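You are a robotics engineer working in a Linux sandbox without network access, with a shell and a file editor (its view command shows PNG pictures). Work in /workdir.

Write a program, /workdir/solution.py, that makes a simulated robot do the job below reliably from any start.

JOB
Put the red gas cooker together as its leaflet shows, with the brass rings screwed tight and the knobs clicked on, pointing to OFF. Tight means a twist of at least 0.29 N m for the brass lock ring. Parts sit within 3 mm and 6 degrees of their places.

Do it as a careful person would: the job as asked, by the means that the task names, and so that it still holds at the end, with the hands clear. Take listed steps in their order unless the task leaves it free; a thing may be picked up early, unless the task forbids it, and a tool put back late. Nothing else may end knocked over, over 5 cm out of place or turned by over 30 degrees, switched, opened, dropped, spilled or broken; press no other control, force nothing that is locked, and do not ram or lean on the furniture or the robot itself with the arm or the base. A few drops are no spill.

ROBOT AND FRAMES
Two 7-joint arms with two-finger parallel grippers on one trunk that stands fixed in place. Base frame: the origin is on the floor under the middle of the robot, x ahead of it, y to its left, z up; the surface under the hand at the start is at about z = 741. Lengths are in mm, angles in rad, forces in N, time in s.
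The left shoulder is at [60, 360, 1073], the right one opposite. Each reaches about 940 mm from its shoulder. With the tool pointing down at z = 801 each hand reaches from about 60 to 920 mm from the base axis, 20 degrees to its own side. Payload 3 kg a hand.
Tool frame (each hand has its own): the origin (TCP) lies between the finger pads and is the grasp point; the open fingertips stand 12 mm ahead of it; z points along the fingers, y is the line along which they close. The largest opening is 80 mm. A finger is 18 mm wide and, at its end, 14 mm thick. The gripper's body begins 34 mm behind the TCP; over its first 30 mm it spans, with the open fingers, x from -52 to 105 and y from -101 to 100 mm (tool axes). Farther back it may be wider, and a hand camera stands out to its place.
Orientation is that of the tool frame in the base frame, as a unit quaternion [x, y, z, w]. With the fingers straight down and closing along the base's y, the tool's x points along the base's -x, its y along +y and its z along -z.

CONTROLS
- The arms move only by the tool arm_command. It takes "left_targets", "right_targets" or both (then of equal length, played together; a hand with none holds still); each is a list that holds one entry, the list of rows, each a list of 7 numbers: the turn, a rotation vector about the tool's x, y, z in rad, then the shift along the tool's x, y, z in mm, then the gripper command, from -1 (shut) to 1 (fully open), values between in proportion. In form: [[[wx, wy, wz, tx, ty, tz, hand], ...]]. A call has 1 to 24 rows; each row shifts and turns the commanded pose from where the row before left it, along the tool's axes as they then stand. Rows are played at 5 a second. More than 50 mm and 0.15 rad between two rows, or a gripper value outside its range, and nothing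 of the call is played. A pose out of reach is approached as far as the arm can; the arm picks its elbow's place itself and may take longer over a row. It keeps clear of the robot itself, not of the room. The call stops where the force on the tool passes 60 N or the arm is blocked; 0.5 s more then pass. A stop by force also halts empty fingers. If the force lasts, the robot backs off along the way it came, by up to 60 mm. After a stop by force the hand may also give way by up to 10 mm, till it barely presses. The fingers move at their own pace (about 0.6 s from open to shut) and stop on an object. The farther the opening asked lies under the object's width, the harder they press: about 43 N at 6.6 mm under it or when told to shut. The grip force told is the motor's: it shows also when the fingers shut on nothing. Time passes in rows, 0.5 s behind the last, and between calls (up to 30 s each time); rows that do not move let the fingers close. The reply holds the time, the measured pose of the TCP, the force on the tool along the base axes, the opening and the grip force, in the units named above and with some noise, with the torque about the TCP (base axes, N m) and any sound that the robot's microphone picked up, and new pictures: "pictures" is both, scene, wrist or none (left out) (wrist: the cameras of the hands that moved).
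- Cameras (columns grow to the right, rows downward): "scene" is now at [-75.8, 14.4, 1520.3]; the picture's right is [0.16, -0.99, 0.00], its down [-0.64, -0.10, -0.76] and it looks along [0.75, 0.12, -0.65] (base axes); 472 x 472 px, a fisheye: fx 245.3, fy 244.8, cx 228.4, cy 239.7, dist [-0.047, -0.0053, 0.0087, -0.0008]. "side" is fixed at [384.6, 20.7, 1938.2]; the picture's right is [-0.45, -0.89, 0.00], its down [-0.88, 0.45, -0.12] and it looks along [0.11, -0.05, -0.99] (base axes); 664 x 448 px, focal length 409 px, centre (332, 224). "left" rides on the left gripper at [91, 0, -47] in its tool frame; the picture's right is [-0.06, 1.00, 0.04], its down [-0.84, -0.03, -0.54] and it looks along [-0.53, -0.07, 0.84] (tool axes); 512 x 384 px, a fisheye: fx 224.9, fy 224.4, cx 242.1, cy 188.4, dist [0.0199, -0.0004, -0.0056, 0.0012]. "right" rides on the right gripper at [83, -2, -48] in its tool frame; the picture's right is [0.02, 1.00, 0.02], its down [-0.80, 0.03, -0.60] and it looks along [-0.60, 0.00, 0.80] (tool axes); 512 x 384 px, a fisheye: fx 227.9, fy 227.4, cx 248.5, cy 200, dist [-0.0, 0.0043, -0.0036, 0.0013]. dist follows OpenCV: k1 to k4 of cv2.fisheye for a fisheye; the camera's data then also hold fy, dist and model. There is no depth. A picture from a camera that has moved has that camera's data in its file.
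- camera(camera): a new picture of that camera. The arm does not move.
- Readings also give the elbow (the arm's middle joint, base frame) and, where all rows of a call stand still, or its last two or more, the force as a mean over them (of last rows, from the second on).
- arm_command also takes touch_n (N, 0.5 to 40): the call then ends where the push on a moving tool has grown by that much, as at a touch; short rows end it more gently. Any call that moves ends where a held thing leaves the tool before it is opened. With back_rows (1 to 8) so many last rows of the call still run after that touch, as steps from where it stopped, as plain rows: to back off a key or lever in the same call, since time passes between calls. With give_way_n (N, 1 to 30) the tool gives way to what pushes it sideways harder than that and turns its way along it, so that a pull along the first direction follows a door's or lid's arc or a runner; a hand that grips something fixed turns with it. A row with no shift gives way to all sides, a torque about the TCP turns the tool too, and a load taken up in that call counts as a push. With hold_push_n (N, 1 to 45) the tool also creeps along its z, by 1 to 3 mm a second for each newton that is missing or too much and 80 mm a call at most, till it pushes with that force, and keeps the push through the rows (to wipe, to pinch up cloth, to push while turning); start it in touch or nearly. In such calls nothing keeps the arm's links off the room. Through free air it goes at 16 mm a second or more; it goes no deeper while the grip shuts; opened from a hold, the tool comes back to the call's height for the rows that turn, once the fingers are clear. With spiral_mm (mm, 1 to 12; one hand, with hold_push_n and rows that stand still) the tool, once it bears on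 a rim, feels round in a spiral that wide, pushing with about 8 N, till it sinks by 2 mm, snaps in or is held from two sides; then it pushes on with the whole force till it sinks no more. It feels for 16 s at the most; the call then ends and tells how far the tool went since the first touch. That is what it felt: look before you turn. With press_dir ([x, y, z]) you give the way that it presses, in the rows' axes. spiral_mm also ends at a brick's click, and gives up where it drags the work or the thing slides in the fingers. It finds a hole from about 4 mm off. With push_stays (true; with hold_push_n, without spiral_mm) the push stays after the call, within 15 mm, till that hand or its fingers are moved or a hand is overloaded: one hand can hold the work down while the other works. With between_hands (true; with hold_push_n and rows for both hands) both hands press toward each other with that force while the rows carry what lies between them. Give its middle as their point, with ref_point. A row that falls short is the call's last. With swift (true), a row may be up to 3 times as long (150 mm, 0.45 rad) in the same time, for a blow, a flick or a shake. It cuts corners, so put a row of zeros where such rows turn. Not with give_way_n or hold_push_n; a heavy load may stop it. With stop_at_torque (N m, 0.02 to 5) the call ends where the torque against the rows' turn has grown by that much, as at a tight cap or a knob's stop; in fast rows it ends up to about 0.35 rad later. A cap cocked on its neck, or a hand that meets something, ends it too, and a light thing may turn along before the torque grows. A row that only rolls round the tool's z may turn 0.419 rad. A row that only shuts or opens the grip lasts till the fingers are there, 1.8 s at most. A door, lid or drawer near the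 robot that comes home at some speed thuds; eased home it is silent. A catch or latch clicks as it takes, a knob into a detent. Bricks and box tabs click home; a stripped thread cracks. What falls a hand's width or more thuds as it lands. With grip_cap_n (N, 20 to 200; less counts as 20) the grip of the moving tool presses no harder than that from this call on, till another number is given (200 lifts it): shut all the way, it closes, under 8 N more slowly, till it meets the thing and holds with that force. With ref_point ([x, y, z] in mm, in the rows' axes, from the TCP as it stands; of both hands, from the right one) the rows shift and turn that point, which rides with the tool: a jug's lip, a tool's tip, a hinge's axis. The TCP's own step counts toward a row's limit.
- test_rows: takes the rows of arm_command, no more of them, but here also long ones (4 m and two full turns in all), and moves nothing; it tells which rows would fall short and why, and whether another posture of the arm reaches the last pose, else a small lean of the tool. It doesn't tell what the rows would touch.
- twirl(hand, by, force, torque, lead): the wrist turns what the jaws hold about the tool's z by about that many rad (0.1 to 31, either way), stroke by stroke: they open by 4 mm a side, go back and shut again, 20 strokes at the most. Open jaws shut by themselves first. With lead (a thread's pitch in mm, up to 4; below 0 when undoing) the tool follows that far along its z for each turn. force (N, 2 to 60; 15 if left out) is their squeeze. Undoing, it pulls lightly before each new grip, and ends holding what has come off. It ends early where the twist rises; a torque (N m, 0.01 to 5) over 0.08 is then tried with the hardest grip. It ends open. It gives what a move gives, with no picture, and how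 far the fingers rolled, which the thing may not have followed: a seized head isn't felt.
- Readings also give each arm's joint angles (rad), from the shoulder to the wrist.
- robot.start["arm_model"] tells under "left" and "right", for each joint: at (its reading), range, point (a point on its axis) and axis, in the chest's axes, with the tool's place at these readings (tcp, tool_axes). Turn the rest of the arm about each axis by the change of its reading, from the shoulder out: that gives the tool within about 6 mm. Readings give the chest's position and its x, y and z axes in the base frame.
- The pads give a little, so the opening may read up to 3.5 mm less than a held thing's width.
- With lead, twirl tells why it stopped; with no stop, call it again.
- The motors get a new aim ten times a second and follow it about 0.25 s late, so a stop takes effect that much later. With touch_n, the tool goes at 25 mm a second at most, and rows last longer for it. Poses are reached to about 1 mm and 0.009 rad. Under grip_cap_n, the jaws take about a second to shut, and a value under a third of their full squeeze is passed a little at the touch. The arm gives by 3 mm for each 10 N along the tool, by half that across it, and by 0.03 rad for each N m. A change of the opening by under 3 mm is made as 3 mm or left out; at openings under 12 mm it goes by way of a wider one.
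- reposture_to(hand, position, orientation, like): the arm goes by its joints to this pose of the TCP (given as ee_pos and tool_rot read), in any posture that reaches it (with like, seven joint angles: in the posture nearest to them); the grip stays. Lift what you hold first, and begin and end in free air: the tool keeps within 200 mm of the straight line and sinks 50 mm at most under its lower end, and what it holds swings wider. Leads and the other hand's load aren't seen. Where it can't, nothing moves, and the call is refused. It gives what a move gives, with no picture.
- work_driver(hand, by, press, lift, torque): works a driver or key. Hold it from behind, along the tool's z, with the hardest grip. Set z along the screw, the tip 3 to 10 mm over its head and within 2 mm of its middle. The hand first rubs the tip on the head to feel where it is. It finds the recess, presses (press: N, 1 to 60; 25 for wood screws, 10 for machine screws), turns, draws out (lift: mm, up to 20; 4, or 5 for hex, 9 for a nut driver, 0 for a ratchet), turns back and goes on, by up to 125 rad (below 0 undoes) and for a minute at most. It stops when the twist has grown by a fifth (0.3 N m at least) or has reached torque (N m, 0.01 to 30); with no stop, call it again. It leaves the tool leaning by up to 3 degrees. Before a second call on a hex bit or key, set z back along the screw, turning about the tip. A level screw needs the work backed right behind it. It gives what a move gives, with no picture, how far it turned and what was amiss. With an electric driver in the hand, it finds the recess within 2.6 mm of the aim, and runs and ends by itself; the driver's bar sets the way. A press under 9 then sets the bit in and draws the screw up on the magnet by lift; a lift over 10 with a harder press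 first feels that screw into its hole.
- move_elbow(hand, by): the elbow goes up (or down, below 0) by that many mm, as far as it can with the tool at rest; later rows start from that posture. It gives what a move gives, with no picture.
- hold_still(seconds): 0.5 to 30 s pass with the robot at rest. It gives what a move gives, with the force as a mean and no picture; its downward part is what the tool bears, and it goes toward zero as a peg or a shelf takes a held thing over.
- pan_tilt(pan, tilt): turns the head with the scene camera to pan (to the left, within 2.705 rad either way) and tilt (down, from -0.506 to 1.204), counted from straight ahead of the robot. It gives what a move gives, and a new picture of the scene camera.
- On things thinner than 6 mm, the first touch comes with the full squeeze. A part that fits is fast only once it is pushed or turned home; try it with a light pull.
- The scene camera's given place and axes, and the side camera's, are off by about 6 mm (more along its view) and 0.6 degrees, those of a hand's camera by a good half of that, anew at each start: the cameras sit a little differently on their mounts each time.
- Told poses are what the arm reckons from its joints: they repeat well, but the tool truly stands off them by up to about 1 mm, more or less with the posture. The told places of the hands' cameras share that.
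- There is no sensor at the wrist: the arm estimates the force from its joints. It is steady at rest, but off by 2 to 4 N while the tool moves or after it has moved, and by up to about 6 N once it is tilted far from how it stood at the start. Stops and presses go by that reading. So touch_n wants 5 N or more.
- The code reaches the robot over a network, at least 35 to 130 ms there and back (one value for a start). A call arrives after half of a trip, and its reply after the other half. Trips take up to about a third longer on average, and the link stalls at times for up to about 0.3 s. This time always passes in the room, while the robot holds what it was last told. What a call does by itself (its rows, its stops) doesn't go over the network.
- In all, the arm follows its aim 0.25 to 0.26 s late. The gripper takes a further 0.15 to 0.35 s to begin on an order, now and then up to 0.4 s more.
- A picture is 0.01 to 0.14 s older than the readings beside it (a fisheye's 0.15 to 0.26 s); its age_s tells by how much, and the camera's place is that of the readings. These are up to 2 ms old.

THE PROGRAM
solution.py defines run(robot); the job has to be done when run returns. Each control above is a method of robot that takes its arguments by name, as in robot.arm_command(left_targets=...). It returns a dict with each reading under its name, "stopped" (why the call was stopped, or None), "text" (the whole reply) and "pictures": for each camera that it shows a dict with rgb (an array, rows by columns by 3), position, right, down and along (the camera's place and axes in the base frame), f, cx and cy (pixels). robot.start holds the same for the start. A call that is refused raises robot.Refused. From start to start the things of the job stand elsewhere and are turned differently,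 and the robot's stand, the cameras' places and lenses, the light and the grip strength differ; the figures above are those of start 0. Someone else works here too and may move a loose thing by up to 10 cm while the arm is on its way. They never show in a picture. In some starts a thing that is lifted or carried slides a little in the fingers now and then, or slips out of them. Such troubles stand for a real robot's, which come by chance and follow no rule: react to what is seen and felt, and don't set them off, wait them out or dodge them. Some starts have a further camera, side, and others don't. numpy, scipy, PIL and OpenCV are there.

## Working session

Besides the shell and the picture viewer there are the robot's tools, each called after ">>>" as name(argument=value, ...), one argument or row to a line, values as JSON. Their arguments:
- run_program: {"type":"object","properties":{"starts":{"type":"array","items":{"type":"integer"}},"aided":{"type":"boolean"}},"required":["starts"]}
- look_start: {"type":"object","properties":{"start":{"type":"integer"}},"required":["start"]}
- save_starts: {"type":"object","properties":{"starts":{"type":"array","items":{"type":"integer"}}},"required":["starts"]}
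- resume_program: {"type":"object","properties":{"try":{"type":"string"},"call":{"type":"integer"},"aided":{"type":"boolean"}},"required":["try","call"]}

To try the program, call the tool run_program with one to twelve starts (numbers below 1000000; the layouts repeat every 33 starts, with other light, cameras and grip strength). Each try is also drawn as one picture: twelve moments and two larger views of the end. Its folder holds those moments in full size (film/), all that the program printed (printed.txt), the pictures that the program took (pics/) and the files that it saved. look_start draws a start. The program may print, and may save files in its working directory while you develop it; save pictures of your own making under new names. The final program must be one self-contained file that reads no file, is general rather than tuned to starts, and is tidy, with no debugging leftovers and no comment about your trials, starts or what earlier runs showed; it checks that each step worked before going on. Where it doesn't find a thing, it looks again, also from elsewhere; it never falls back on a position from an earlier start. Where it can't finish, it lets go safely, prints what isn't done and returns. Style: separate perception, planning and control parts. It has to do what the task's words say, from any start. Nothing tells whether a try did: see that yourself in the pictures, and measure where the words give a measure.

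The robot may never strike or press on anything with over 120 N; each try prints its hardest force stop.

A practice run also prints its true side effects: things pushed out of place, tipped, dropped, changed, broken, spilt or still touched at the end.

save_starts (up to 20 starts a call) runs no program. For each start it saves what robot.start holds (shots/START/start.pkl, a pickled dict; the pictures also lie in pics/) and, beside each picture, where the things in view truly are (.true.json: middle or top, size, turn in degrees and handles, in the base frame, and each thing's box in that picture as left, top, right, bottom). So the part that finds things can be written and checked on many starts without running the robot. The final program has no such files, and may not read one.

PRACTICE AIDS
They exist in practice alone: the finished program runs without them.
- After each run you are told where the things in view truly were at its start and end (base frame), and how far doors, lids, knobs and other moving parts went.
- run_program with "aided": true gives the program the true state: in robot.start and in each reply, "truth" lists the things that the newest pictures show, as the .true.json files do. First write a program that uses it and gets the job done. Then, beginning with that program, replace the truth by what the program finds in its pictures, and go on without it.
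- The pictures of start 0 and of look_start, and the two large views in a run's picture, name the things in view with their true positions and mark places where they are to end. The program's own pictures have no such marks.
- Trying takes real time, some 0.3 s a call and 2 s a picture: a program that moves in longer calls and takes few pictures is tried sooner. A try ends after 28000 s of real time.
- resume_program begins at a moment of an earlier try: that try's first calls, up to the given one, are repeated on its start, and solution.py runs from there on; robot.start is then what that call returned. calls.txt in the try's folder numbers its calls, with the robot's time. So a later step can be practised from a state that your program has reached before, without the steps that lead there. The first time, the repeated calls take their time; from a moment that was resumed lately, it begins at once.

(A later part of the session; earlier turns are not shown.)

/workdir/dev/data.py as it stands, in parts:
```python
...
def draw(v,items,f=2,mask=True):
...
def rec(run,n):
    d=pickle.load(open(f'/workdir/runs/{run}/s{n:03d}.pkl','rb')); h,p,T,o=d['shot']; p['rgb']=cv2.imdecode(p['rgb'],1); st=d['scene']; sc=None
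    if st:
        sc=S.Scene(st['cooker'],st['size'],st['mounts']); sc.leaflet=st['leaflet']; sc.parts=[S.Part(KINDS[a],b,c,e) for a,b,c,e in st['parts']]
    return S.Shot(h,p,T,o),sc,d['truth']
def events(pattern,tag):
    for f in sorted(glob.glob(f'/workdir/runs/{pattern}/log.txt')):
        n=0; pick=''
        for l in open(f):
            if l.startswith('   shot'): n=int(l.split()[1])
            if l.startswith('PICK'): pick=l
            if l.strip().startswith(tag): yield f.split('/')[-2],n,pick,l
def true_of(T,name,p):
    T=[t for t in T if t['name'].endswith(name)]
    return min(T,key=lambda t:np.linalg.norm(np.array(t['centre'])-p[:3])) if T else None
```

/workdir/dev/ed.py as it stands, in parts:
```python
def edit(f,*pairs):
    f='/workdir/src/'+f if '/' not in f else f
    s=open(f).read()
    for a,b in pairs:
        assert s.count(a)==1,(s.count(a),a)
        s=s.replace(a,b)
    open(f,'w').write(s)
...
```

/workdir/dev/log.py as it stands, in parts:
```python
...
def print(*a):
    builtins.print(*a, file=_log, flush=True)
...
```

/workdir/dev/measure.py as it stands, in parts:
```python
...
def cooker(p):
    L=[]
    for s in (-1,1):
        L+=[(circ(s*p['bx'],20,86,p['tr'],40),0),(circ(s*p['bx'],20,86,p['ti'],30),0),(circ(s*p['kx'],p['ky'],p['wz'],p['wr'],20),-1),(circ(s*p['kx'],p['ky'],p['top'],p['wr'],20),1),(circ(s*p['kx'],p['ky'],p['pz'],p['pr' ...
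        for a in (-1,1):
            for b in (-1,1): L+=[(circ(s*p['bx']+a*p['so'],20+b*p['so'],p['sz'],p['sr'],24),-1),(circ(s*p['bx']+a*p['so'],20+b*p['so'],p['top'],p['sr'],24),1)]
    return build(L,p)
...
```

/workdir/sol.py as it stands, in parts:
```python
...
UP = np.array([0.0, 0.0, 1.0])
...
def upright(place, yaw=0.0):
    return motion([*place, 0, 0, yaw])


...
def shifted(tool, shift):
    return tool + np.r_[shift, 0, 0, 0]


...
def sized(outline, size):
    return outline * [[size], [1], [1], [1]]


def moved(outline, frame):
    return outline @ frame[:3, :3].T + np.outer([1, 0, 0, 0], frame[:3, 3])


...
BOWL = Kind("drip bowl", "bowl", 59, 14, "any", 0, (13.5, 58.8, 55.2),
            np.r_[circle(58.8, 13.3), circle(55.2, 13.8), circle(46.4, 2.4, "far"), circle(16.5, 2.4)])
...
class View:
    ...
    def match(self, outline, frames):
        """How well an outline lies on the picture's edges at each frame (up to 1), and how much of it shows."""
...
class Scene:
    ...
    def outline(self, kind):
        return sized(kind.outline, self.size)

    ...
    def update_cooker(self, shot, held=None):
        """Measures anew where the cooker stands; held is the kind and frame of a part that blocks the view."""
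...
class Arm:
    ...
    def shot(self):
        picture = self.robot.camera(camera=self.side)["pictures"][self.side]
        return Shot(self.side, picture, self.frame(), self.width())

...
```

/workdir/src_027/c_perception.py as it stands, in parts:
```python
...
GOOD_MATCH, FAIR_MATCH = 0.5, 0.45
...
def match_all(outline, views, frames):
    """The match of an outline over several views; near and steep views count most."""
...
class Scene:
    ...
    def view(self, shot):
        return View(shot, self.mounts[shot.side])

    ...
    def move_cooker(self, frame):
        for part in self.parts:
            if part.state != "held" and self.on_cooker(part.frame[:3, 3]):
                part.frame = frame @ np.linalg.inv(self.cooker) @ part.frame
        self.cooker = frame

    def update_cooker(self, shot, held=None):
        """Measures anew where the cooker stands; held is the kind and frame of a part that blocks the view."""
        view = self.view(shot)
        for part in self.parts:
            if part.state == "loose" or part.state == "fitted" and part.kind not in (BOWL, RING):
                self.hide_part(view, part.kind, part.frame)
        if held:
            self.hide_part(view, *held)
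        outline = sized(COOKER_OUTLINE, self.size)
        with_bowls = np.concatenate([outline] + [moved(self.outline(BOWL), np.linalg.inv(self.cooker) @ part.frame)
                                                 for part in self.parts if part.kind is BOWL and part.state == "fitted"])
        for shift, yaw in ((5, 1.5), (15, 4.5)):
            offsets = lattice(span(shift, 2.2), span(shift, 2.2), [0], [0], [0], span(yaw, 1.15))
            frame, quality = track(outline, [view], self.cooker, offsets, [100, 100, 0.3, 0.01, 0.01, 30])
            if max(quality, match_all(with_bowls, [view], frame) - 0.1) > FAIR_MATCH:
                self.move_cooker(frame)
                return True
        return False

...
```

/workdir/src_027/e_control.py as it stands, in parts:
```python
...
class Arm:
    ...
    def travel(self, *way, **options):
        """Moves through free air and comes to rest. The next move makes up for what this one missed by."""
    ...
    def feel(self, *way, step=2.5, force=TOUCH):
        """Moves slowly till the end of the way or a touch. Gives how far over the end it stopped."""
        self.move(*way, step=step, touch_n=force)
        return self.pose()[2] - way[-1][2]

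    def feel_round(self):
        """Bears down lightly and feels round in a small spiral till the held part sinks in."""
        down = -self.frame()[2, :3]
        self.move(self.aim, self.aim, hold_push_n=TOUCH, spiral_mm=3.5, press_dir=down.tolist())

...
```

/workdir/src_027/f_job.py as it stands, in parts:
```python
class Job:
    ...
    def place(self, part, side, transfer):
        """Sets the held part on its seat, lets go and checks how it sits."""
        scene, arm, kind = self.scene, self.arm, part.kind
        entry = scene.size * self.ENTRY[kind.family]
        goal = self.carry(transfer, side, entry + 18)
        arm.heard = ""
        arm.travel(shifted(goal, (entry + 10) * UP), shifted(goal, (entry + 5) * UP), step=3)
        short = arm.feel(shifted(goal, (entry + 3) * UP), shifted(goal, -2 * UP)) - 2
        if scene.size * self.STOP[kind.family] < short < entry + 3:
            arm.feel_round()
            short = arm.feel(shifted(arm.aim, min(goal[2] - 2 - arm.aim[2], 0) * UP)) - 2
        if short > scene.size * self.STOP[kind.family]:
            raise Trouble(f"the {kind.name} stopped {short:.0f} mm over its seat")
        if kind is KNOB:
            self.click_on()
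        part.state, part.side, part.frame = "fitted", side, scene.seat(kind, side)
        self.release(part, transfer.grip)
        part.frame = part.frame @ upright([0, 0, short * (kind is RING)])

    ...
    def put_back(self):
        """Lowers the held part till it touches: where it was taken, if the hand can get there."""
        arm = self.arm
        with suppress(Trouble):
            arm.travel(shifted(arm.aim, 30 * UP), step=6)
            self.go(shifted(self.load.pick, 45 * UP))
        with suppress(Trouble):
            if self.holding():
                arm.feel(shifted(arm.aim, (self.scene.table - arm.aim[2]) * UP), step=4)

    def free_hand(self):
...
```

```bash
cd /workdir && cat dev/data.py; cat dev/held.py | head -40; ls runs/027_start81/pics | head -5; grep -h "COOKER" runs/027_*/log.txt | awk '{print $3,$4}' | sed 's/\[-*[0-9].[0-9]$//' | sort | uniq -c | sort -k2 | head -30
```

```text
import pickle,glob,sys; sys.path.insert(0,'/workdir')
from camlib import *
def data(s): return pickle.load(open(sorted(glob.glob(f'/workdir/runs/*_start{s}/data.pkl'))[-1],'rb'))
import sol as S, time
np.set_printoptions(suppress=True,linewidth=200)
def shots(D,key): return [S.Shot(h,p,S.tool_frame(q),80) for h,p,q in D[key]]
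def truths(D,name): return [t for t in D['truth'] if t['name'].endswith(name)]
def draw(v,items,f=2,mask=True):
    im=gam(np.asarray(v.lens['rgb']),0.7).copy()
    im=cv2.resize(im,None,fx=f,fy=f,interpolation=cv2.INTER_CUBIC)
    if mask:
        cs=cv2.findContours(cv2.resize(v.clear,None,fx=f,fy=f,interpolation=0),cv2.RETR_LIST,cv2.CHAIN_APPROX_NONE)[0]; cv2.drawContours(im,cs,-1,(0,255,255),1)
    for o,F in items:
        px,n,fa,sh=v.trace(o,v.from_base@F)
        for u in px[sh]: cv2.circle(im,(int(round((u[0]+.5)*f-.5)),int(round((u[1]+.5)*f-.5))),1 if f>=2 else 0,(0,255,0),-1)
    return im
KINDS={k.name:k for k,_ in S.PLACES}
def rec(run,n):
    d=pickle.load(open(f'/workdir/runs/{run}/s{n:03d}.pkl','rb')); h,p,T,o=d['shot']; p['rgb']=cv2.imdecode(p['rgb'],1); st=d['scene']; sc=None
    if st:
        sc=S.Scene(st['cooker'],st['size'],st['mounts']); sc.leaflet=st['leaflet']; sc.parts=[S.Part(KINDS[a],b,c,e) for a,b,c,e in st['parts']]
    return S.Shot(h,p,T,o),sc,d['truth']
def events(pattern,tag):
    for f in sorted(glob.glob(f'/workdir/runs/{pattern}/log.txt')):
        n=0; pick=''
        for l in open(f):
            if l.startswith('   shot'): n=int(l.split()[1])
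            if l.startswith('PICK'): pick=l
            if l.strip().startswith(tag): yield f.split('/')[-2],n,pick,l
def true_of(T,name,p):
    T=[t for t in T if t['name'].endswith(name)]
    return min(T,key=lambda t:np.linalg.norm(np.array(t['centre'])-p[:3])) if T else None
from data import *
import re
last=None
for run,n,pick,l in events(sys.argv[1],'HELD'):
    a=[np.array(x.replace(',',' ').split(),float) for x in re.findall(r'\[([^]]*)\]',l)]
    name=pick[5:pick.index('[')].split()[-2]; lean=float(re.findall(r'\[([^]]*)\]',pick)[0].split()[4])
    if len(a)<3: print(run,n,name,l.strip()); continue
    if abs(a[1]).max()>2.6 or abs(a[2]).max()>2.2: print(run[:3]+run[-2:],n,name,'L%d'%lean,a[0],a[1][[0,1,2,4]],'T'+l.split('tilt')[1].split()[0],'err',a[2],'T'+l.split()[-1])
000_left.json
000_left.png
000_right.json
000_right.png
000_scene.json
      1 [0.24] 
      1 [0.25, 0.22]
      1 [0.26] 
      1 [0.27] 
      1 [0.28] 
      1 [0.34] 
      2 [0.35] 
      2 [0.36] 
      2 [0.38] 
      2 [0.39] 
      1 [0.41] 
      2 [0.42] 
      3 [0.43] 
      2 [0.44] 
      1 [0.45] 
      1 [0.47] 
      1 [0.48] 
      1 [0.49] 
      2 [0.4] 
      2 [0.51] 
      3 [0.52] 
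      2 [0.53] 
      7 [0.56] 
      1 [0.57] 
      5 [0.58] 
      2 [0.59] 
      2 [0.5] 
      8 [0.61] 
      5 [0.62] 
      1 [0.63] 
```

```bash
cd /workdir && cat > dev/t_cook.py <<'EOF'
from data import *
ims=[]
for a in sys.argv[1:]:
    run,n=a.split(':'); shot,sc,T=rec(run,int(n))
    views=[]
    old=S.track
    def tr(o,v,f,*k):
        out=old(o,v,f,*k); views.append((v[0],o,out)); return out
    S.track=tr
    held=[p for p in sc.parts if p.state=='held']; h=None
    if held:
        t=true_of(T,held[0].kind.name,shot.tool[:3,3]); h=(held[0].kind,S.upright([*t['centre'][:2],t['foot_top_z'][0]],t['yaw']+45))
    ok=sc.update_cooker(shot,h); S.track=old
    v,o,(F,q)=views[0]
    b=[(sc.outline(S.BOWL),p.frame) for p in sc.parts if p.kind is S.BOWL and p.state=='fitted']
    print(a,ok,[round(x[2][1],2) for x in views],[np.round(v.match(*x),2) for x in b], v.match(o,F), v.match(S.sized(S.COOKER_RIM,sc.size),F))
    ims.append(draw(v,[(o,F)]+b))
cv2.imwrite('/tmp/f.png',np.concatenate(ims,0)[...,::-1])
EOF
cd dev; python t_cook.py 027_start81:68; cd ..; python - <<'EOF'
import sys; sys.path.insert(0,'dev')
from data import *
import re
for run,n,pick,l in events('027_*','COOKER'):
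    q=float(re.findall(r'\[([^],]*)',l)[0])
    if q<0.45: print(run,n,pick[5:25],l.strip())
EOF
```

```text
027_start81:68 True [0.3] [array([0.32, 0.14]), array([0.91, 0.45])] (np.float64(0.30470202820668707), np.float64(0.09210526315789473)) (np.float64(0.6051426267368827), np.float64(0.4111111111111111))
027_start40 77 pot stand right [510 COOKER True [0.28] [-1.2 -0.9 -0.0 -0.0 0.0 0.2]
027_start40 78 pot stand right [510 COOKER True [0.36] [0.1 0.2 -0.0 -0.0 0.0 -0.1]
027_start40 79 pot stand right [510 COOKER True [0.35] [0.5 0.1 -0.0 0.0 0.0 -0.1]
027_start52 76 pot stand left [544. COOKER True [0.42] [0.3 0.1 -0.0 0.0 0.0 0.1]
027_start52 77 pot stand left [544. COOKER True [0.4] [-0.3 -0.0 0.0 0.0 -0.0 -0.1]
027_start52 78 pot stand left [544. COOKER True [0.36] [0.2 -0.2 0.1 0.0 -0.0 -0.0]
027_start54 96 pot stand right [799 COOKER True [0.26] [0.3 -0.3 -0.0 0.0 0.0 -0.7]
027_start54 97 pot stand right [799 COOKER True [0.24] [0.6 -0.5 0.0 -0.0 -0.0 0.6]
027_start54 98 pot stand right [799 COOKER True [0.27] [-0.8 -0.4 -0.0 0.0 -0.0 0.3]
027_start75 69 pot stand left [696. COOKER True [0.44] [0.6 -0.9 -0.0 0.0 0.0 0.1]
027_start76 64 pot stand left [834. COOKER True [0.41] [0.2 0.6 0.1 0.0 -0.0 -0.0]
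027_start77 69 pot stand left [670. COOKER True [0.43] [-0.3 -0.1 0.0 0.0 -0.0 0.0]
027_start78 68 pot stand right [732 COOKER True [0.35] [-1.0 -1.6 -0.1 -0.0 0.0 0.3]
027_start79 61 pot stand right [790 COOKER True [0.43] [-0.8 -0.9 -0.1 0.0 0.0 0.1]
027_start79 62 pot stand right [790 COOKER True [0.39] [-0.1 0.0 -0.0 0.0 0.0 0.1]
027_start79 66 pot stand left [835. COOKER True [0.4] [-0.1 0.9 0.0 0.0 0.0 -0.2]
027_start80 68 pot stand left [766. COOKER True [0.43] [0.0 -0.9 0.0 0.0 -0.0 0.1]
027_start81 68 pot stand left [782. COOKER False [0.25, 0.22] [-0.0 -0.0 0.0 0.0 0.0 -0.0]
027_start81 79 pot stand left [781. COOKER True [0.42] [1.0 -0.7 0.0 0.0 0.0 -0.0]
027_start81 82 pot stand left [781. COOKER True [0.38] [0.2 0.2 0.1 -0.0 -0.0 0.1]
027_start82 61 pot stand right [740 COOKER True [0.34] [-0.3 -0.4 -0.1 -0.0 0.0 0.1]
027_start82 65 pot stand left [794. COOKER True [0.38] [-0.5 0.5 0.0 -0.0 0.0 -0.3]
027_start82 66 pot stand left [794. COOKER True [0.39] [-0.9 -0.3 -0.0 -0.0 0.0 0.1]
027_start83 65 pot stand right [735 COOKER True [0.44] [0.2 1.5 0.0 0.0 -0.0 0.3]
```

View /tmp/f.png

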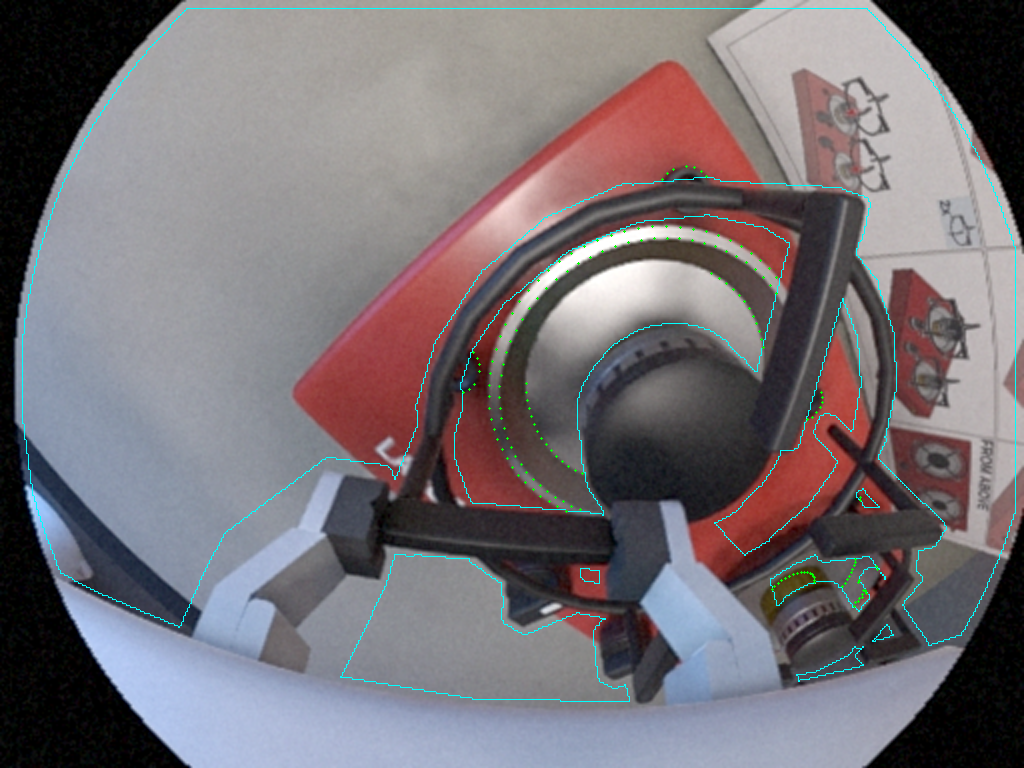

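```bash
cd /workdir && cat > /tmp/e.py <<'EOF'
import sys; sys.path.insert(0,'dev')
from ed import *
edit('src/c_perception.py',
("""        with_bowls = np.concatenate([outline] + [moved(self.outline(BOWL), np.linalg.inv(self.cooker) @ part.frame)
                                                 for part in self.parts if part.kind is BOWL and part.state == "fitted"])
""","""        bowls = [np.linalg.inv(self.cooker) @ part.frame for part in self.parts if part.kind is BOWL and part.side]
"""),
("""            if max(quality, match_all(with_bowls, [view], frame) - 0.1) > FAIR_MATCH:
""","""            if quality > FAIR_MATCH or any(view.match(self.outline(BOWL), frame @ bowl)[0] > 0.6 for bowl in bowls):
"""))
edit('src/f_job.py',
("""        arm.travel(shifted(goal, (entry + 10) * UP), shifted(goal, (entry + 5) * UP), step=3)
        short = arm.feel(shifted(goal, (entry + 3) * UP), shifted(goal, -2 * UP)) - 2
        if scene.size * self.STOP[kind.family] < short < entry + 3:
            arm.feel_round()
            short = arm.feel(shifted(arm.aim, min(goal[2] - 2 - arm.aim[2], 0) * UP)) - 2
        if short > scene.size * self.STOP[kind.family]:
""","""        arm.travel(shifted(goal, (entry + 10) * UP), shifted(goal, (entry + 5) * UP), step=3)
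        short = arm.feel(shifted(goal, (entry + 3) * UP), shifted(goal, -2 * UP)) - 2
        if stop < short < entry + 3:
            short = arm.lower(goal[2] - 2) - 2
        if stop < short < entry + 3:
            arm.feel_round()
            short = arm.lower(goal[2] - 2) - 2
        if short > stop:
"""),
("""        entry = scene.size * self.ENTRY[kind.family]
""","""        entry, stop = scene.size * self.ENTRY[kind.family], scene.size * self.STOP[kind.family]
"""),
("""                arm.feel(shifted(arm.aim, (self.scene.table - arm.aim[2]) * UP), step=4)
""","""                arm.lower(self.scene.table, step=4)
"""))
edit('src/e_control.py',
("""    def feel_round(self):
""","""    def lower(self, z, **options):
        \"\"\"Feels straight down to a height. Gives how far over it the tool stopped.\"\"\"
        return self.feel(shifted(self.aim, min(z - self.aim[2], 0) * UP), **options)

    def feel_round(self):
"""))
EOF
python /tmp/e.py; cat dev/ed.py; python dev/build.py log drops; cat > dev/t_bowlv.py <<'EOF'
from data import *
import re
R=[]
for run,n,pick,l in events('027_*','COOKER'):
    q=float(re.findall(r'\[([^],]*)',l)[0])
    if q>0.5: continue
    shot,sc,T=rec(run,n); held=[p for p in sc.parts if p.state=='held']; h=None
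    if held:
        t=true_of(T,held[0].kind.name,shot.tool[:3,3]); h=(held[0].kind,S.upright([*t['centre'][:2],t['foot_top_z'][0]],t['yaw']+45))
    out=[]
    for d in ([0,0,0],[30,0,0],[0,-30,0],[-25,25,0]):
        shot,sc,T=rec(run,n); c0=sc.cooker.copy(); sc.move_cooker(S.upright(d)@c0)
        ok=sc.update_cooker(shot,h); out.append((ok,round(float(np.linalg.norm(sc.cooker[:3,3]-c0[:3,3])),1)))
    print(run,n,out)
EOF
cd dev; python t_bowlv.py
```

```text
def edit(f,*pairs):
    f='/workdir/src/'+f if '/' not in f else f
    s=open(f).read()
    for a,b in pairs:
        assert s.count(a)==1,(s.count(a),a)
        s=s.replace(a,b)
    open(f,'w').write(s)
def swap(f,start,end,new):
    f='/workdir/src/'+f if '/' not in f else f
    s=open(f).read(); assert s.count(start)==1,(s.count(start),start); a=s.index(start); b=s.index(end,a+1) if end else len(s)
    open(f,'w').write(s[:a]+new+s[b:])
027_start40 77 [(True, 0.8), (False, 30.0), (False, 30.0), (False, 35.4)]
027_start40 78 [(True, 0.2), (False, 30.0), (False, 30.0), (False, 35.4)]
027_start40 79 [(True, 0.6), (False, 30.0), (False, 30.0), (False, 35.4)]
027_start52 76 [(True, 0.3), (False, 30.0), (False, 30.0), (False, 35.4)]
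027_start52 77 [(True, 0.4), (False, 30.0), (False, 30.0), (False, 35.4)]
027_start52 78 [(True, 0.3), (False, 30.0), (False, 30.0), (False, 35.4)]
027_start54 96 [(True, 2.2), (False, 30.0), (False, 30.0), (False, 35.4)]
027_start54 97 [(True, 0.8), (False, 30.0), (False, 30.0), (False, 35.4)]
027_start54 98 [(True, 0.6), (False, 30.0), (False, 30.0), (False, 35.4)]
027_start75 69 [(True, 1.1), (False, 30.0), (False, 30.0), (False, 35.4)]
027_start76 64 [(True, 0.7), (False, 30.0), (False, 30.0), (False, 35.4)]
027_start77 62 [(True, 0.7), (False, 30.0), (False, 30.0), (False, 35.4)]
027_start77 69 [(True, 0.4), (False, 30.0), (False, 30.0), (False, 35.4)]
027_start78 64 [(True, 2.0), (False, 30.0), (False, 30.0), (False, 35.4)]
027_start78 68 [(True, 4.3), (False, 30.0), (False, 30.0), (False, 35.4)]
027_start79 61 [(True, 1.0), (False, 30.0), (False, 30.0), (False, 35.4)]
027_start79 62 [(True, 0.1), (False, 30.0), (False, 30.0), (False, 35.4)]
027_start79 66 [(True, 0.8), (False, 30.0), (False, 30.0), (False, 35.4)]
027_start80 68 [(True, 0.9), (False, 30.0), (False, 30.0), (False, 35.4)]
027_start81 62 [(True, 1.0), (False, 30.0), (False, 30.0), (False, 35.4)]
027_start81 68 [(True, 1.8), (False, 30.0), (False, 30.0), (False, 35.4)]
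027_start81 79 [(True, 1.2), (False, 30.0), (False, 30.0), (False, 35.4)]
027_start81 80 [(True, 0.3), (False, 30.0), (False, 30.0), (False, 35.4)]
027_start81 82 [(True, 0.3), (False, 30.0), (False, 30.0), (False, 35.4)]
027_start82 61 [(True, 0.6), (False, 30.0), (False, 30.0), (False, 35.4)]
027_start82 65 [(True, 0.6), (False, 30.0), (False, 30.0), (False, 35.4)]
027_start82 66 [(True, 0.9), (False, 30.0), (False, 30.0), (False, 35.4)]
027_start83 60 [(True, 1.3), (False, 30.0), (False, 30.0), (False, 35.4)]
027_start83 64 [(True, 1.5), (False, 30.0), (False, 30.0), (False, 35.4)]
027_start83 65 [(True, 1.5), (False, 30.0), (False, 30.0), (False, 35.4)]
```

>>> run_program(
  starts=[66,67,69,70,71,73,84,85,86,87],
  aided=true,
)

```text
start 66: the program ran to its end; ended at 1874 s after 899 calls; force stops 0; side effects: none; picture: runs/028_start66/film.png
truly, at the start (base frame, mm): gas cooker middle [741.0, -49.0, 781.0], turned -100.0 degrees; drip bowl middle [525.0, 286.0, 748.0], turned -138.0 degrees; large flame spreader middle [552.0, -171.0, 752.0], turned 102.0 degrees; large burner cover middle [384.0, -74.0, 747.0], turned 27.0 degrees; round pot stand middle [805.0, 246.0, 770.0], turned -98.0 degrees; drip bowl middle [638.0, -359.0, 748.0], turned 87.0 degrees; small flame spreader middle [555.0, -18.0, 752.0], turned 165.0 degrees; small burner cover middle [517.0, -256.0, 747.0], turned 27.0 degrees; round pot stand middle [832.0, -362.0, 770.0], turned -103.0 degrees; brass lock ring middle [406.0, 78.0, 748.0], turned -29.0 degrees; cooker knob middle [604.0, -29.0, 754.0], turned -37.0 degrees; brass lock ring middle [525.0, 96.0, 748.0], turned 166.0 degrees; cooker knob middle [350.0, -145.0, 754.0], turned 87.0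 degrees; thumb nut middle [693.0, 404.0, 748.0], turned 106.0 degrees; wooden crank grip middle [616.0, 481.0, 761.0], turned 77.0 degrees; brass dome middle [665.0, 457.0, 750.0], turned 119.0 degrees
truly, at the end (base frame, mm): gas cooker middle [740.0, -49.0, 781.0], turned -100.0 degrees; drip bowl middle [774.0, 39.0, 800.0], turned 79.0 degrees; large flame spreader middle [459.0, -114.0, 752.0], turned 180.0 degrees; large burner cover middle [384.0, -74.0, 747.0], turned 27.0 degrees; round pot stand middle [805.0, 246.0, 770.0], turned -98.0 degrees; drip bowl middle [746.0, -126.0, 800.0], turned -75.0 degrees; small flame spreader middle [464.0, 42.0, 752.0], turned -35.0 degrees; small burner cover middle [517.0, -256.0, 747.0], turned 27.0 degrees; round pot stand middle [832.0, -362.0, 770.0], turned -103.0 degrees; brass lock ring middle [774.0, 40.0, 803.0], turned -120.0 degrees; cooker knob middle [604.0, -29.0, 754.0], turned -37.0 degrees; brass lock ring middle [746.0, -126.0, 802.0], turned -56.0 degrees; cooker knob middle [350.0, -145.0, 754.0], turned 87.0 degrees; wooden crank grip middle [616.0, 481.0, 761.0], turned 77.0 degrees; brass dome middle [665.0, 457.0, 750.0], turned 119.0 degrees; thumb nut middle [693.0, 404.0, 748.0], turned 106.0 degrees
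lock ring was not found
TROUBLE the lock ring is not where it was
TROUBLE dropped large flame spreader
TROUBLE dropped small flame spreader
TROUBLE the large flame spreader lies upside down
TROUBLE the large flame spreader lies upside down
TROUBLE the large flame spreader lies upside down
TROUBLE the large flame spreader lies upside down
TROUBLE the large flame spreader lies upside down
Not done: large flame spreader (left), small flame spreader (right), large burner cover (left), small burner c

start 67: the program ran to its end; ended at 1548 s after 781 calls; force stops 0; side effects: none; picture: runs/028_start67/film.png
truly, at the start (base frame, mm): gas cooker middle [746.0, -155.0, 780.0], turned -92.0 degrees; drip bowl middle [539.0, 165.0, 746.0], turned -96.0 degrees; large flame spreader middle [506.0, -247.0, 750.0], turned 121.0 degrees; large burner cover middle [414.0, -239.0, 745.0], turned -169.0 degrees; round pot stand middle [781.0, 113.0, 769.0], turned -110.0 degrees; drip bowl middle [629.0, -507.0, 746.0], turned -6.0 degrees; small flame spreader middle [650.0, 100.0, 750.0], turned -116.0 degrees; small burner cover middle [526.0, -14.0, 745.0], turned 51.0 degrees; round pot stand middle [902.0, -546.0, 769.0], turned 168.0 degrees; brass lock ring middle [582.0, -396.0, 746.0], turned 85.0 degrees; cooker knob middle [357.0, -175.0, 752.0], turned 157.0 degrees; brass lock ring middle [608.0, -16.0, 746.0], turned -91.0 degrees; cooker knob middle [422.0, -310.0, 752.0], turned 174.0 degrees; brass dome middle [611.0, 290.0, 749.0], turned 56.0 degrees
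truly, at the end (base frame, mm): 
TROUBLE dropped small flame spreader
TROUBLE dropped small flame spreader
TROUBLE the small flame spreader is not where it was
TROUBLE the small flame spreader is not where it was
TROUBLE dropped small burner cover
TROUBLE dropped small burner cover
TROUBLE the small burner cover lies upside down
TROUBLE the small burner cover lies upside down
TROUBLE the small burner cover lies upside down
Not done: small burner cover (right), knob (left), knob (right), pot stand (left), pot stand (right)

start 69: the program ran to its end; ended at 2408 s after 1238 calls; force stops 0; side effects: none; picture: runs/028_start69/film.png
truly, at the start (base frame, mm): gas cooker middle [765.0, 102.0, 776.0], turned -82.0 degrees; drip bowl middle [593.0, 446.0, 742.0], turned 71.0 degrees; large flame spreader middle [559.0, -42.0, 746.0], turned 29.0 degrees; large burner cover middle [540.0, 75.0, 741.0], turned 117.0 degrees; round pot stand middle [837.0, 426.0, 765.0], turned -104.0 degrees; drip bowl middle [607.0, -213.0, 742.0], turned -108.0 degrees; small flame spreader middle [748.0, -181.0, 746.0], turned -2.0 degrees; small burner cover middle [415.0, 116.0, 741.0], turned 84.0 degrees; round pot stand middle [886.0, -212.0, 765.0], turned 72.0 degrees; brass lock ring middle [414.0, -23.0, 742.0], turned 111.0 degrees; cooker knob middle [574.0, 192.0, 748.0], turned -45.0 degrees; brass lock ring middle [443.0, -110.0, 742.0], turned 54.0 degrees; cooker knob middle [481.0, 244.0, 748.0], turned 136.0 degrees; wooden crank grip middle [505.0, 587.0, 755.0], turned 116.0 degrees; brass dome middle [584.0, 569.0, 744.0], turned 69.0 degrees
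truly, at the end (base frame, mm): gas cooker middle [769.0, 101.0, 776.0], turned -82.0 degrees; drip bowl middle [776.0, 198.0, 795.0], turned -64.0 degrees; large flame spreader middle [775.0, 198.0, 820.0], turned 39.0 degrees; large burner cover middle [775.0, 198.0, 831.0], turned -25.0 degrees; round pot stand middle [775.0, 197.0, 819.0], turned -172.0 degrees; drip bowl middle [799.0, 27.0, 795.0], turned 41.0 degrees; small flame spreader middle [798.0, 27.0, 820.0], turned 155.0 degrees; small burner cover middle [798.0, 28.0, 831.0], turned -24.0 degrees; round pot stand middle [798.0, 28.0, 819.0], turned 98.0 degrees; brass lock ring middle [775.0, 198.0, 798.0], turned 7.0 degrees; cooker knob middle [692.0, 138.0, 805.0], turned -82.0 degrees; brass lock ring middle [798.0, 27.0, 798.0], turned -5.0 degrees; cooker knob middle [703.0, 63.0, 805.0], turned -82.0 degrees; wooden crank grip middle [505.0, 587.0, 755.0], turned 116.0 degrees; brass dome middle [584.0, 569.0, 744.0], turned 69.0 degrees; nylon spacer middle [532.0, 654.0, 744.0], turned -40.0 degrees
k ring
TROUBLE dropped lock ring
TROUBLE dropped small flame spreader
TROUBLE dropped small flame spreader
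TROUBLE the small flame spreader is not where it was
TROUBLE the small flame spreader was not found
TROUBLE the small flame spreader is not where it was
TROUBLE dropped small burner cover
TROUBLE the small burner cover lies upside down
TROUBLE dropped small burner cover
TROUBLE dropped knob
TROUBLE dropped knob
TROUBLE dropped pot stand
TROUBLE dropped pot stand
The cooker is put together.

start 70: the program ran to its end; ended at 2555 s after 1297 calls; force stops 0; side effects: none; picture: runs/028_start70/film.png
truly, at the start (base frame, mm): gas cooker middle [764.0, -66.0, 787.0], turned -101.0 degrees; drip bowl middle [535.0, 243.0, 752.0], turned -179.0 degrees; large flame spreader middle [546.0, -101.0, 757.0], turned -13.0 degrees; large burner cover middle [589.0, 35.0, 751.0], turned 114.0 degrees; round pot stand middle [770.0, 277.0, 776.0], turned -95.0 degrees; drip bowl middle [565.0, -393.0, 752.0], turned 113.0 degrees; small flame spreader middle [444.0, 45.0, 757.0], turned -168.0 degrees; small burner cover middle [604.0, 170.0, 751.0], turned -44.0 degrees; round pot stand middle [740.0, -395.0, 776.0], turned -166.0 degrees; brass lock ring middle [443.0, -52.0, 752.0], turned -70.0 degrees; cooker knob middle [452.0, -113.0, 759.0], turned 50.0 degrees; brass lock ring middle [533.0, 92.0, 752.0], turned 129.0 degrees; cooker knob middle [527.0, -184.0, 759.0], turned -56.0 degrees; brass dome middle [635.0, 425.0, 754.0], turned 92.0 degrees; thumb nut middle [705.0, 393.0, 752.0], turned 91.0 degrees; thumb nut middle [679.0, 472.0, 752.0], turned 86.0 degrees
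truly, at the end (base frame, mm): gas cooker middle [764.0, -67.0, 787.0], turned -101.0 degrees; drip bowl middle [802.0, 25.0, 807.0], turned 20.0 degrees; large flame spreader middle [802.0, 26.0, 832.0], turned -56.0 degrees; large burner cover middle [803.0, 26.0, 843.0], turned -48.0 degrees; round pot stand middle [802.0, 26.0, 831.0], turned 168.0 degrees; drip bowl middle [768.0, -147.0, 807.0], turned -129.0 degrees; small flame spreader middle [768.0, -146.0, 832.0], turned -159.0 degrees; small burner cover middle [768.0, -145.0, 843.0], turned -77.0 degrees; round pot stand middle [796.0, -225.0, 800.0], turned -149.0 degrees; brass lock ring middle [768.0, -147.0, 810.0], turned -106.0 degrees; cooker knob middle [703.0, -5.0, 816.0], turned -101.0 degrees; brass lock ring middle [803.0, 25.0, 810.0], turned 24.0 degrees; cooker knob middle [688.0, -81.0, 816.0], turned -102.0 degrees; wooden crank grip middle [616.0, 504.0, 764.0], turned 140.0 degrees; brass dome middle [635.0, 425.0, 754.0], turned 92.0 degrees; nylon spacer middle [659.0, 552.0, 754.0], turned -71.0 degrees
k ring
TROUBLE dropped large flame spreader
TROUBLE dropped large flame spreader
TROUBLE dropped small burner cover
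TROUBLE dropped small burner cover
TROUBLE dropped knob
TROUBLE a part slipped out of the left hand
TROUBLE dropped pot stand
TROUBLE dropped pot stand
TROUBLE the pot stand is not where it was
TROUBLE the pot stand is not where it was
TROUBLE the pot stand is not where it was
TROUBLE no hand can take the pot stand
TROUBLE no hand can take the pot stand
The cooker is put together.

start 71: the program ran to its end; ended at 1512 s after 765 calls; force stops 0; side effects: none; picture: runs/028_start71/film.png
truly, at the start (base frame, mm): gas cooker middle [752.0, -200.0, 791.0], turned -96.0 degrees; drip bowl middle [689.0, 151.0, 753.0], turned 166.0 degrees; large flame spreader middle [358.0, -192.0, 758.0], turned -175.0 degrees; large burner cover middle [503.0, -210.0, 752.0], turned -132.0 degrees; round pot stand middle [922.0, 136.0, 779.0], turned 83.0 degrees; drip bowl middle [576.0, -466.0, 753.0], turned 64.0 degrees; small flame spreader middle [479.0, -287.0, 758.0], turned -145.0 degrees; small burner cover middle [562.0, -11.0, 752.0], turned 178.0 degrees; round pot stand middle [821.0, -523.0, 779.0], turned 35.0 degrees; brass lock ring middle [621.0, 72.0, 753.0], turned -172.0 degrees; cooker knob middle [615.0, -34.0, 760.0], turned -115.0 degrees; brass lock ring middle [559.0, 98.0, 753.0], turned 42.0 degrees; cooker knob middle [556.0, -271.0, 760.0], turned -39.0 degrees; brass dome middle [658.0, 262.0, 755.0], turned 92.0 degrees; wooden crank grip middle [584.0, 288.0, 766.0], turned 83.0 degrees; thumb nut middle [712.0, 315.0, 753.0], turned 111.0 degrees
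truly, at the end (base frame, mm): gas cooker middle [752.0, -201.0, 791.0], turned -96.0 degrees; drip bowl middle [764.0, -288.0, 812.0], turned 166.0 degrees; large flame spreader middle [528.0, 75.0, 776.0], turned -102.0 degrees; large burner cover middle [503.0, -210.0, 752.0], turned -132.0 degrees; round pot stand middle [922.0, 136.0, 779.0], turned 83.0 degrees; drip bowl middle [785.0, -98.0, 812.0], turned 50.0 degrees; small flame spreader middle [479.0, -287.0, 758.0], turned -145.0 degrees; small burner cover middle [562.0, -11.0, 752.0], turned 178.0 degrees; round pot stand middle [821.0, -523.0, 779.0], turned 35.0 degrees; brass lock ring middle [764.0, -287.0, 815.0], turned 133.0 degrees; cooker knob middle [608.0, -32.0, 760.0], turned -113.0 degrees; brass lock ring middle [785.0, -98.0, 815.0], turned -177.0 degrees; cooker knob middle [556.0, -271.0, 760.0], turned -39.0 degrees; nylon spacer middle [647.0, 408.0, 755.0], turned -115.0 degrees; wooden crank grip middle [584.0, 288.0, 766.0], turned 83.0 degrees; spice catcher middle [653.0, 641.0, 764.0], turned -96.0 degrees
LE dropped lock ring
TROUBLE dropped large flame spreader
TROUBLE a part slipped out of the right hand
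TROUBLE dropped large flame spreader
TROUBLE the large flame spreader lies upside down
TROUBLE the large flame spreader lies upside down
TROUBLE the large flame spreader lies upside down
TROUBLE the large flame spreader lies upside down
TROUBLE the large flame spreader lies upside down
Not done: large flame spreader (left), small flame spreader (right), large burner cover (left), small burner c

start 73: the program ran to its end; ended at 2175 s after 1120 calls; force stops 0; side effects: none; picture: runs/028_start73/film.png
truly, at the start (base frame, mm): gas cooker middle [825.0, -209.0, 784.0], turned -96.0 degrees; drip bowl middle [670.0, 224.0, 748.0], turned -99.0 degrees; large flame spreader middle [693.0, 37.0, 753.0], turned -46.0 degrees; large burner cover middle [580.0, -94.0, 747.0], turned -167.0 degrees; round pot stand middle [878.0, 90.0, 772.0], turned 71.0 degrees; drip bowl middle [500.0, -491.0, 748.0], turned -132.0 degrees; small flame spreader middle [636.0, -314.0, 753.0], turned 33.0 degrees; small burner cover middle [549.0, 21.0, 747.0], turned -101.0 degrees; round pot stand middle [946.0, -527.0, 772.0], turned -122.0 degrees; brass lock ring middle [646.0, -197.0, 748.0], turned 160.0 degrees; cooker knob middle [469.0, -281.0, 754.0], turned 1.0 degrees; brass lock ring middle [488.0, -88.0, 748.0], turned -174.0 degrees; cooker knob middle [516.0, -206.0, 754.0], turned 109.0 degrees
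truly, at the end (base frame, mm): gas cooker middle [825.0, -210.0, 784.0], turned -96.0 degrees; drip bowl middle [836.0, -291.0, 804.0], turned -135.0 degrees; large flame spreader middle [856.0, -114.0, 829.0], turned -42.0 degrees; large burner cover middle [856.0, -113.0, 840.0], turned -33.0 degrees; round pot stand middle [835.0, -291.0, 828.0], turned 84.0 degrees; drip bowl middle [855.0, -114.0, 804.0], turned 41.0 degrees; small flame spreader middle [835.0, -291.0, 829.0], turned -130.0 degrees; small burner cover middle [836.0, -291.0, 840.0], turned -16.0 degrees; round pot stand middle [855.0, -114.0, 828.0], turned -96.0 degrees; brass lock ring middle [836.0, -291.0, 807.0], turned -25.0 degrees; cooker knob middle [748.0, -232.0, 813.0], turned -96.0 degrees; brass lock ring middle [855.0, -114.0, 807.0], turned -89.0 degrees; cooker knob middle [757.0, -153.0, 813.0], turned -96.0 degrees; wooden crank grip middle [642.0, 378.0, 762.0], turned 57.0 degrees; nylon spacer middle [699.0, 403.0, 751.0], turned -74.0 degrees
TROUBLE dropped lock ring
TROUBLE dropped lock ring
TROUBLE dropped small flame spreader
TROUBLE dropped small flame spreader
TROUBLE dropped small burner cover
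TROUBLE dropped small burner cover
TROUBLE the small burner cover lies upside down
TROUBLE dropped knob
TROUBLE dropped pot stand
TROUBLE dropped pot stand
TROUBLE the cooker is not where it was
The cooker is put together.

start 84: the program ran to its end; ended at 1938 s after 1027 calls; force stops 0; side effects: none; picture: runs/028_start84/film.png
truly, at the start (base frame, mm): gas cooker middle [832.0, -79.0, 792.0], turned -96.0 degrees; drip bowl middle [655.0, 296.0, 754.0], turned 102.0 degrees; large flame spreader middle [636.0, -90.0, 759.0], turned 95.0 degrees; large burner cover middle [684.0, 115.0, 753.0], turned -147.0 degrees; round pot stand middle [846.0, 224.0, 780.0], turned -22.0 degrees; drip bowl middle [585.0, -355.0, 754.0], turned -147.0 degrees; small flame spreader middle [590.0, 106.0, 759.0], turned 78.0 degrees; small burner cover middle [480.0, -119.0, 753.0], turned -126.0 degrees; round pot stand middle [798.0, -393.0, 780.0], turned -93.0 degrees; brass lock ring middle [626.0, 186.0, 754.0], turned 155.0 degrees; cooker knob middle [681.0, 0.0, 761.0], turned -54.0 degrees; brass lock ring middle [561.0, -71.0, 754.0], turned -9.0 degrees; cooker knob middle [676.0, -204.0, 761.0], turned 90.0 degrees; wooden crank grip middle [632.0, 425.0, 766.0], turned 75.0 degrees; brass dome middle [702.0, 388.0, 755.0], turned 46.0 degrees; nylon spacer middle [719.0, 517.0, 756.0], turned -72.0 degrees
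truly, at the end (base frame, mm): gas cooker middle [834.0, -82.0, 792.0], turned -96.0 degrees; drip bowl middle [866.0, 21.0, 813.0], turned -25.0 degrees; large flame spreader middle [867.0, 21.0, 840.0], turned 78.0 degrees; large burner cover middle [867.0, 20.0, 853.0], turned -172.0 degrees; round pot stand middle [866.0, 20.0, 839.0], turned -7.0 degrees; drip bowl middle [846.0, -168.0, 813.0], turned -36.0 degrees; small flame spreader middle [845.0, -168.0, 840.0], turned -142.0 degrees; small burner cover middle [845.0, -168.0, 853.0], turned 15.0 degrees; round pot stand middle [846.0, -169.0, 839.0], turned -6.0 degrees; brass lock ring middle [846.0, -168.0, 817.0], turned 86.0 degrees; cooker knob middle [762.0, -21.0, 824.0], turned -97.0 degrees; brass lock ring middle [867.0, 21.0, 817.0], turned 118.0 degrees; cooker knob middle [753.0, -105.0, 824.0], turned -96.0 degrees; wooden crank grip middle [632.0, 425.0, 766.0], turned 75.0 degrees; brass dome middle [702.0, 388.0, 755.0], turned 46.0 degrees; nylon spacer middle [719.0, 517.0, 756.0], turned -72.0 degrees
TROUBLE dropped drip bowl
TROUBLE dropped drip bowl
TROUBLE a part slipped out of the left hand
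TROUBLE dropped lock ring
TROUBLE dropped lock ring
TROUBLE a part slipped out of the right hand
TROUBLE dropped small flame spreader
TROUBLE dropped small burner cover
TROUBLE dropped small burner cover
TROUBLE dropped knob
TROUBLE dropped knob
TROUBLE dropped pot stand
The cooker is put together.

start 85: the program ran to its end; ended at 1793 s after 988 calls; force stops 0; side effects: none; picture: runs/028_start85/film.png
truly, at the start (base frame, mm): gas cooker middle [808.0, 120.0, 776.0], turned -85.0 degrees; drip bowl middle [728.0, 502.0, 741.0], turned 66.0 degrees; large flame spreader middle [460.0, -10.0, 745.0], turned 156.0 degrees; large burner cover middle [597.0, 153.0, 740.0], turned -28.0 degrees; round pot stand middle [933.0, 426.0, 765.0], turned 29.0 degrees; drip bowl middle [706.0, -168.0, 741.0], turned 98.0 degrees; small flame spreader middle [661.0, 140.0, 745.0], turned -95.0 degrees; small burner cover middle [495.0, 283.0, 740.0], turned -66.0 degrees; round pot stand middle [860.0, -210.0, 765.0], turned -95.0 degrees; brass lock ring middle [591.0, 321.0, 741.0], turned -63.0 degrees; cooker knob middle [564.0, 28.0, 747.0], turned 13.0 degrees; brass lock ring middle [537.0, -118.0, 741.0], turned -151.0 degrees; cooker knob middle [479.0, 86.0, 747.0], turned 137.0 degrees; wooden crank grip middle [506.0, 583.0, 755.0], turned 87.0 degrees; brass dome middle [581.0, 559.0, 743.0], turned 125.0 degrees; thumb nut middle [651.0, 593.0, 742.0], turned 130.0 degrees
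truly, at the end (base frame, mm): gas cooker middle [809.0, 119.0, 776.0], turned -85.0 degrees; drip bowl middle [820.0, 216.0, 795.0], turned 26.0 degrees; large flame spreader middle [819.0, 215.0, 819.0], turned -39.0 degrees; large burner cover middle [819.0, 215.0, 830.0], turned -163.0 degrees; round pot stand middle [540.0, 81.0, 765.0], turned -111.0 degrees; drip bowl middle [835.0, 44.0, 795.0], turned 96.0 degrees; small flame spreader middle [835.0, 44.0, 819.0], turned -130.0 degrees; small burner cover middle [834.0, 44.0, 830.0], turned 13.0 degrees; round pot stand middle [834.0, 44.0, 818.0], turned -85.0 degrees; brass lock ring middle [835.0, 45.0, 798.0], turned -60.0 degrees; cooker knob middle [741.0, 84.0, 804.0], turned -85.0 degrees; brass lock ring middle [820.0, 216.0, 798.0], turned 40.0 degrees; cooker knob middle [734.0, 160.0, 804.0], turned -85.0 degrees; wooden crank grip middle [506.0, 583.0, 755.0], turned 87.0 degrees; brass dome middle [581.0, 559.0, 743.0], turned 125.0 degrees; nylon spacer middle [559.0, 684.0, 744.0], turned -108.0 degrees
rner cover
TROUBLE dropped pot stand
TROUBLE dropped pot stand
TROUBLE the fingers missed the pot stand
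TROUBLE the fingers missed the pot stand
TROUBLE the fingers missed the pot stand
TROUBLE the fingers missed the pot stand
TROUBLE the fingers missed the pot stand
TROUBLE the fingers missed the pot stand
TROUBLE the fingers missed the pot stand
TROUBLE the fingers missed the pot stand
TROUBLE the fingers missed the pot stand
TROUBLE the fingers missed the pot stand
Not done: pot stand (left)

start 86: the program ran to its end; ended at 2119 s after 1039 calls; force stops 0; side effects: none; picture: runs/028_start86/film.png
truly, at the start (base frame, mm): gas cooker middle [775.0, 20.0, 787.0], turned -91.0 degrees; drip bowl middle [501.0, 383.0, 753.0], turned -170.0 degrees; large flame spreader middle [610.0, 10.0, 757.0], turned -178.0 degrees; large burner cover middle [580.0, 230.0, 752.0], turned 150.0 degrees; round pot stand middle [845.0, 338.0, 776.0], turned 23.0 degrees; drip bowl middle [547.0, -259.0, 753.0], turned 79.0 degrees; small flame spreader middle [585.0, -79.0, 757.0], turned 175.0 degrees; small burner cover middle [539.0, -21.0, 752.0], turned 12.0 degrees; round pot stand middle [751.0, -255.0, 776.0], turned -178.0 degrees; brass lock ring middle [437.0, 7.0, 753.0], turned 14.0 degrees; cooker knob middle [609.0, 79.0, 759.0], turned -120.0 degrees; brass lock ring middle [430.0, 81.0, 753.0], turned 66.0 degrees; cooker knob middle [724.0, 313.0, 759.0], turned -161.0 degrees; brass dome middle [658.0, 449.0, 755.0], turned 60.0 degrees; wooden crank grip middle [583.0, 564.0, 766.0], turned 123.0 degrees; nylon spacer middle [656.0, 557.0, 756.0], turned -132.0 degrees
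truly, at the end (base frame, mm): gas cooker middle [775.0, 21.0, 787.0], turned -91.0 degrees; drip bowl middle [792.0, -57.0, 807.0], turned 85.0 degrees; large flame spreader middle [796.0, 118.0, 831.0], turned -180.0 degrees; large burner cover middle [797.0, 118.0, 843.0], turned 0.0 degrees; round pot stand middle [845.0, 338.0, 776.0], turned 23.0 degrees; drip bowl middle [795.0, 117.0, 807.0], turned -153.0 degrees; small flame spreader middle [793.0, -57.0, 831.0], turned -71.0 degrees; small burner cover middle [794.0, -57.0, 843.0], turned 69.0 degrees; round pot stand middle [751.0, -255.0, 776.0], turned -178.0 degrees; brass lock ring middle [795.0, 117.0, 810.0], turned -97.0 degrees; cooker knob middle [653.0, -5.0, 761.0], turned -5.0 degrees; brass lock ring middle [793.0, -57.0, 810.0], turned -144.0 degrees; cooker knob middle [703.0, -7.0, 816.0], turned -91.0 degrees; wooden crank grip middle [583.0, 564.0, 766.0], turned 123.0 degrees; brass dome middle [658.0, 449.0, 755.0], turned 60.0 degrees; nylon spacer middle [656.0, 557.0, 756.0], turned -132.0 degrees
TROUBLE the knob is not where it was
TROUBLE the knob is not where it was
TROUBLE the knob is not where it was
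TROUBLE the knob is not where it was
TROUBLE the knob is not where it was
TROUBLE the knob is not where it was
TROUBLE the knob is not where it was
TROUBLE no hand can take the knob
TROUBLE the knob is not where it was
TROUBLE the knob is not where it was
TROUBLE the knob is not where it was
TROUBLE the knob is not where it was
Not done: knob (left), pot stand (left), pot stand (right)

start 87: the program ran to its end; ended at 1580 s after 786 calls; force stops 0; side effects: none; picture: runs/028_start87/film.png
truly, at the start (base frame, mm): gas cooker middle [792.0, -33.0, 789.0], turned -91.0 degrees; drip bowl middle [585.0, 351.0, 750.0], turned -74.0 degrees; large flame spreader middle [619.0, -162.0, 755.0], turned 142.0 degrees; large burner cover middle [741.0, 285.0, 749.0], turned 95.0 degrees; round pot stand middle [897.0, 304.0, 776.0], turned -79.0 degrees; drip bowl middle [676.0, -321.0, 750.0], turned 67.0 degrees; small flame spreader middle [570.0, 1.0, 755.0], turned -18.0 degrees; small burner cover middle [399.0, 98.0, 749.0], turned -15.0 degrees; round pot stand middle [844.0, -338.0, 776.0], turned -84.0 degrees; brass lock ring middle [646.0, 19.0, 750.0], turned -113.0 degrees; cooker knob middle [641.0, -85.0, 757.0], turned 162.0 degrees; brass lock ring middle [525.0, -64.0, 750.0], turned -45.0 degrees; cooker knob middle [597.0, 104.0, 757.0], turned 108.0 degrees; brass dome middle [696.0, 436.0, 751.0], turned 45.0 degrees; thumb nut middle [733.0, 478.0, 750.0], turned 102.0 degrees; wooden crank grip middle [545.0, 502.0, 761.0], turned 108.0 degrees
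truly, at the end (base frame, mm): gas cooker middle [793.0, -35.0, 789.0], turned -91.0 degrees; drip bowl middle [813.0, -119.0, 810.0], turned 155.0 degrees; large flame spreader middle [817.0, 71.0, 837.0], turned 131.0 degrees; large burner cover middle [741.0, 285.0, 749.0], turned 95.0 degrees; round pot stand middle [897.0, 304.0, 776.0], turned -79.0 degrees; drip bowl middle [815.0, 72.0, 810.0], turned 50.0 degrees; small flame spreader middle [813.0, -120.0, 837.0], turned -18.0 degrees; small burner cover middle [721.0, 102.0, 809.0], turned -2.0 degrees; round pot stand middle [844.0, -338.0, 776.0], turned -84.0 degrees; brass lock ring middle [816.0, 72.0, 813.0], turned 119.0 degrees; cooker knob middle [607.0, -108.0, 757.0], turned -111.0 degrees; brass lock ring middle [813.0, -121.0, 813.0], turned 179.0 degrees; cooker knob middle [597.0, 104.0, 757.0], turned 108.0 degrees; wooden crank grip middle [545.0, 502.0, 761.0], turned 108.0 degrees; nylon spacer middle [659.0, 589.0, 752.0], turned -142.0 degrees; brass dome middle [696.0, 436.0, 751.0], turned 45.0 degrees
rner cover
TROUBLE the fingers met something over the small burner cover
TROUBLE the fingers met something over the small burner cover
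TROUBLE the fingers met something over the small burner cover
TROUBLE the small burner cover lies upside down
TROUBLE dropped small burner cover
TROUBLE the small burner cover lies upside down
TROUBLE the fingers met something over the small burner cover
Not done: large burner cover (left), small burner cover (right), knob (left), knob (right), pot stand (left),
```

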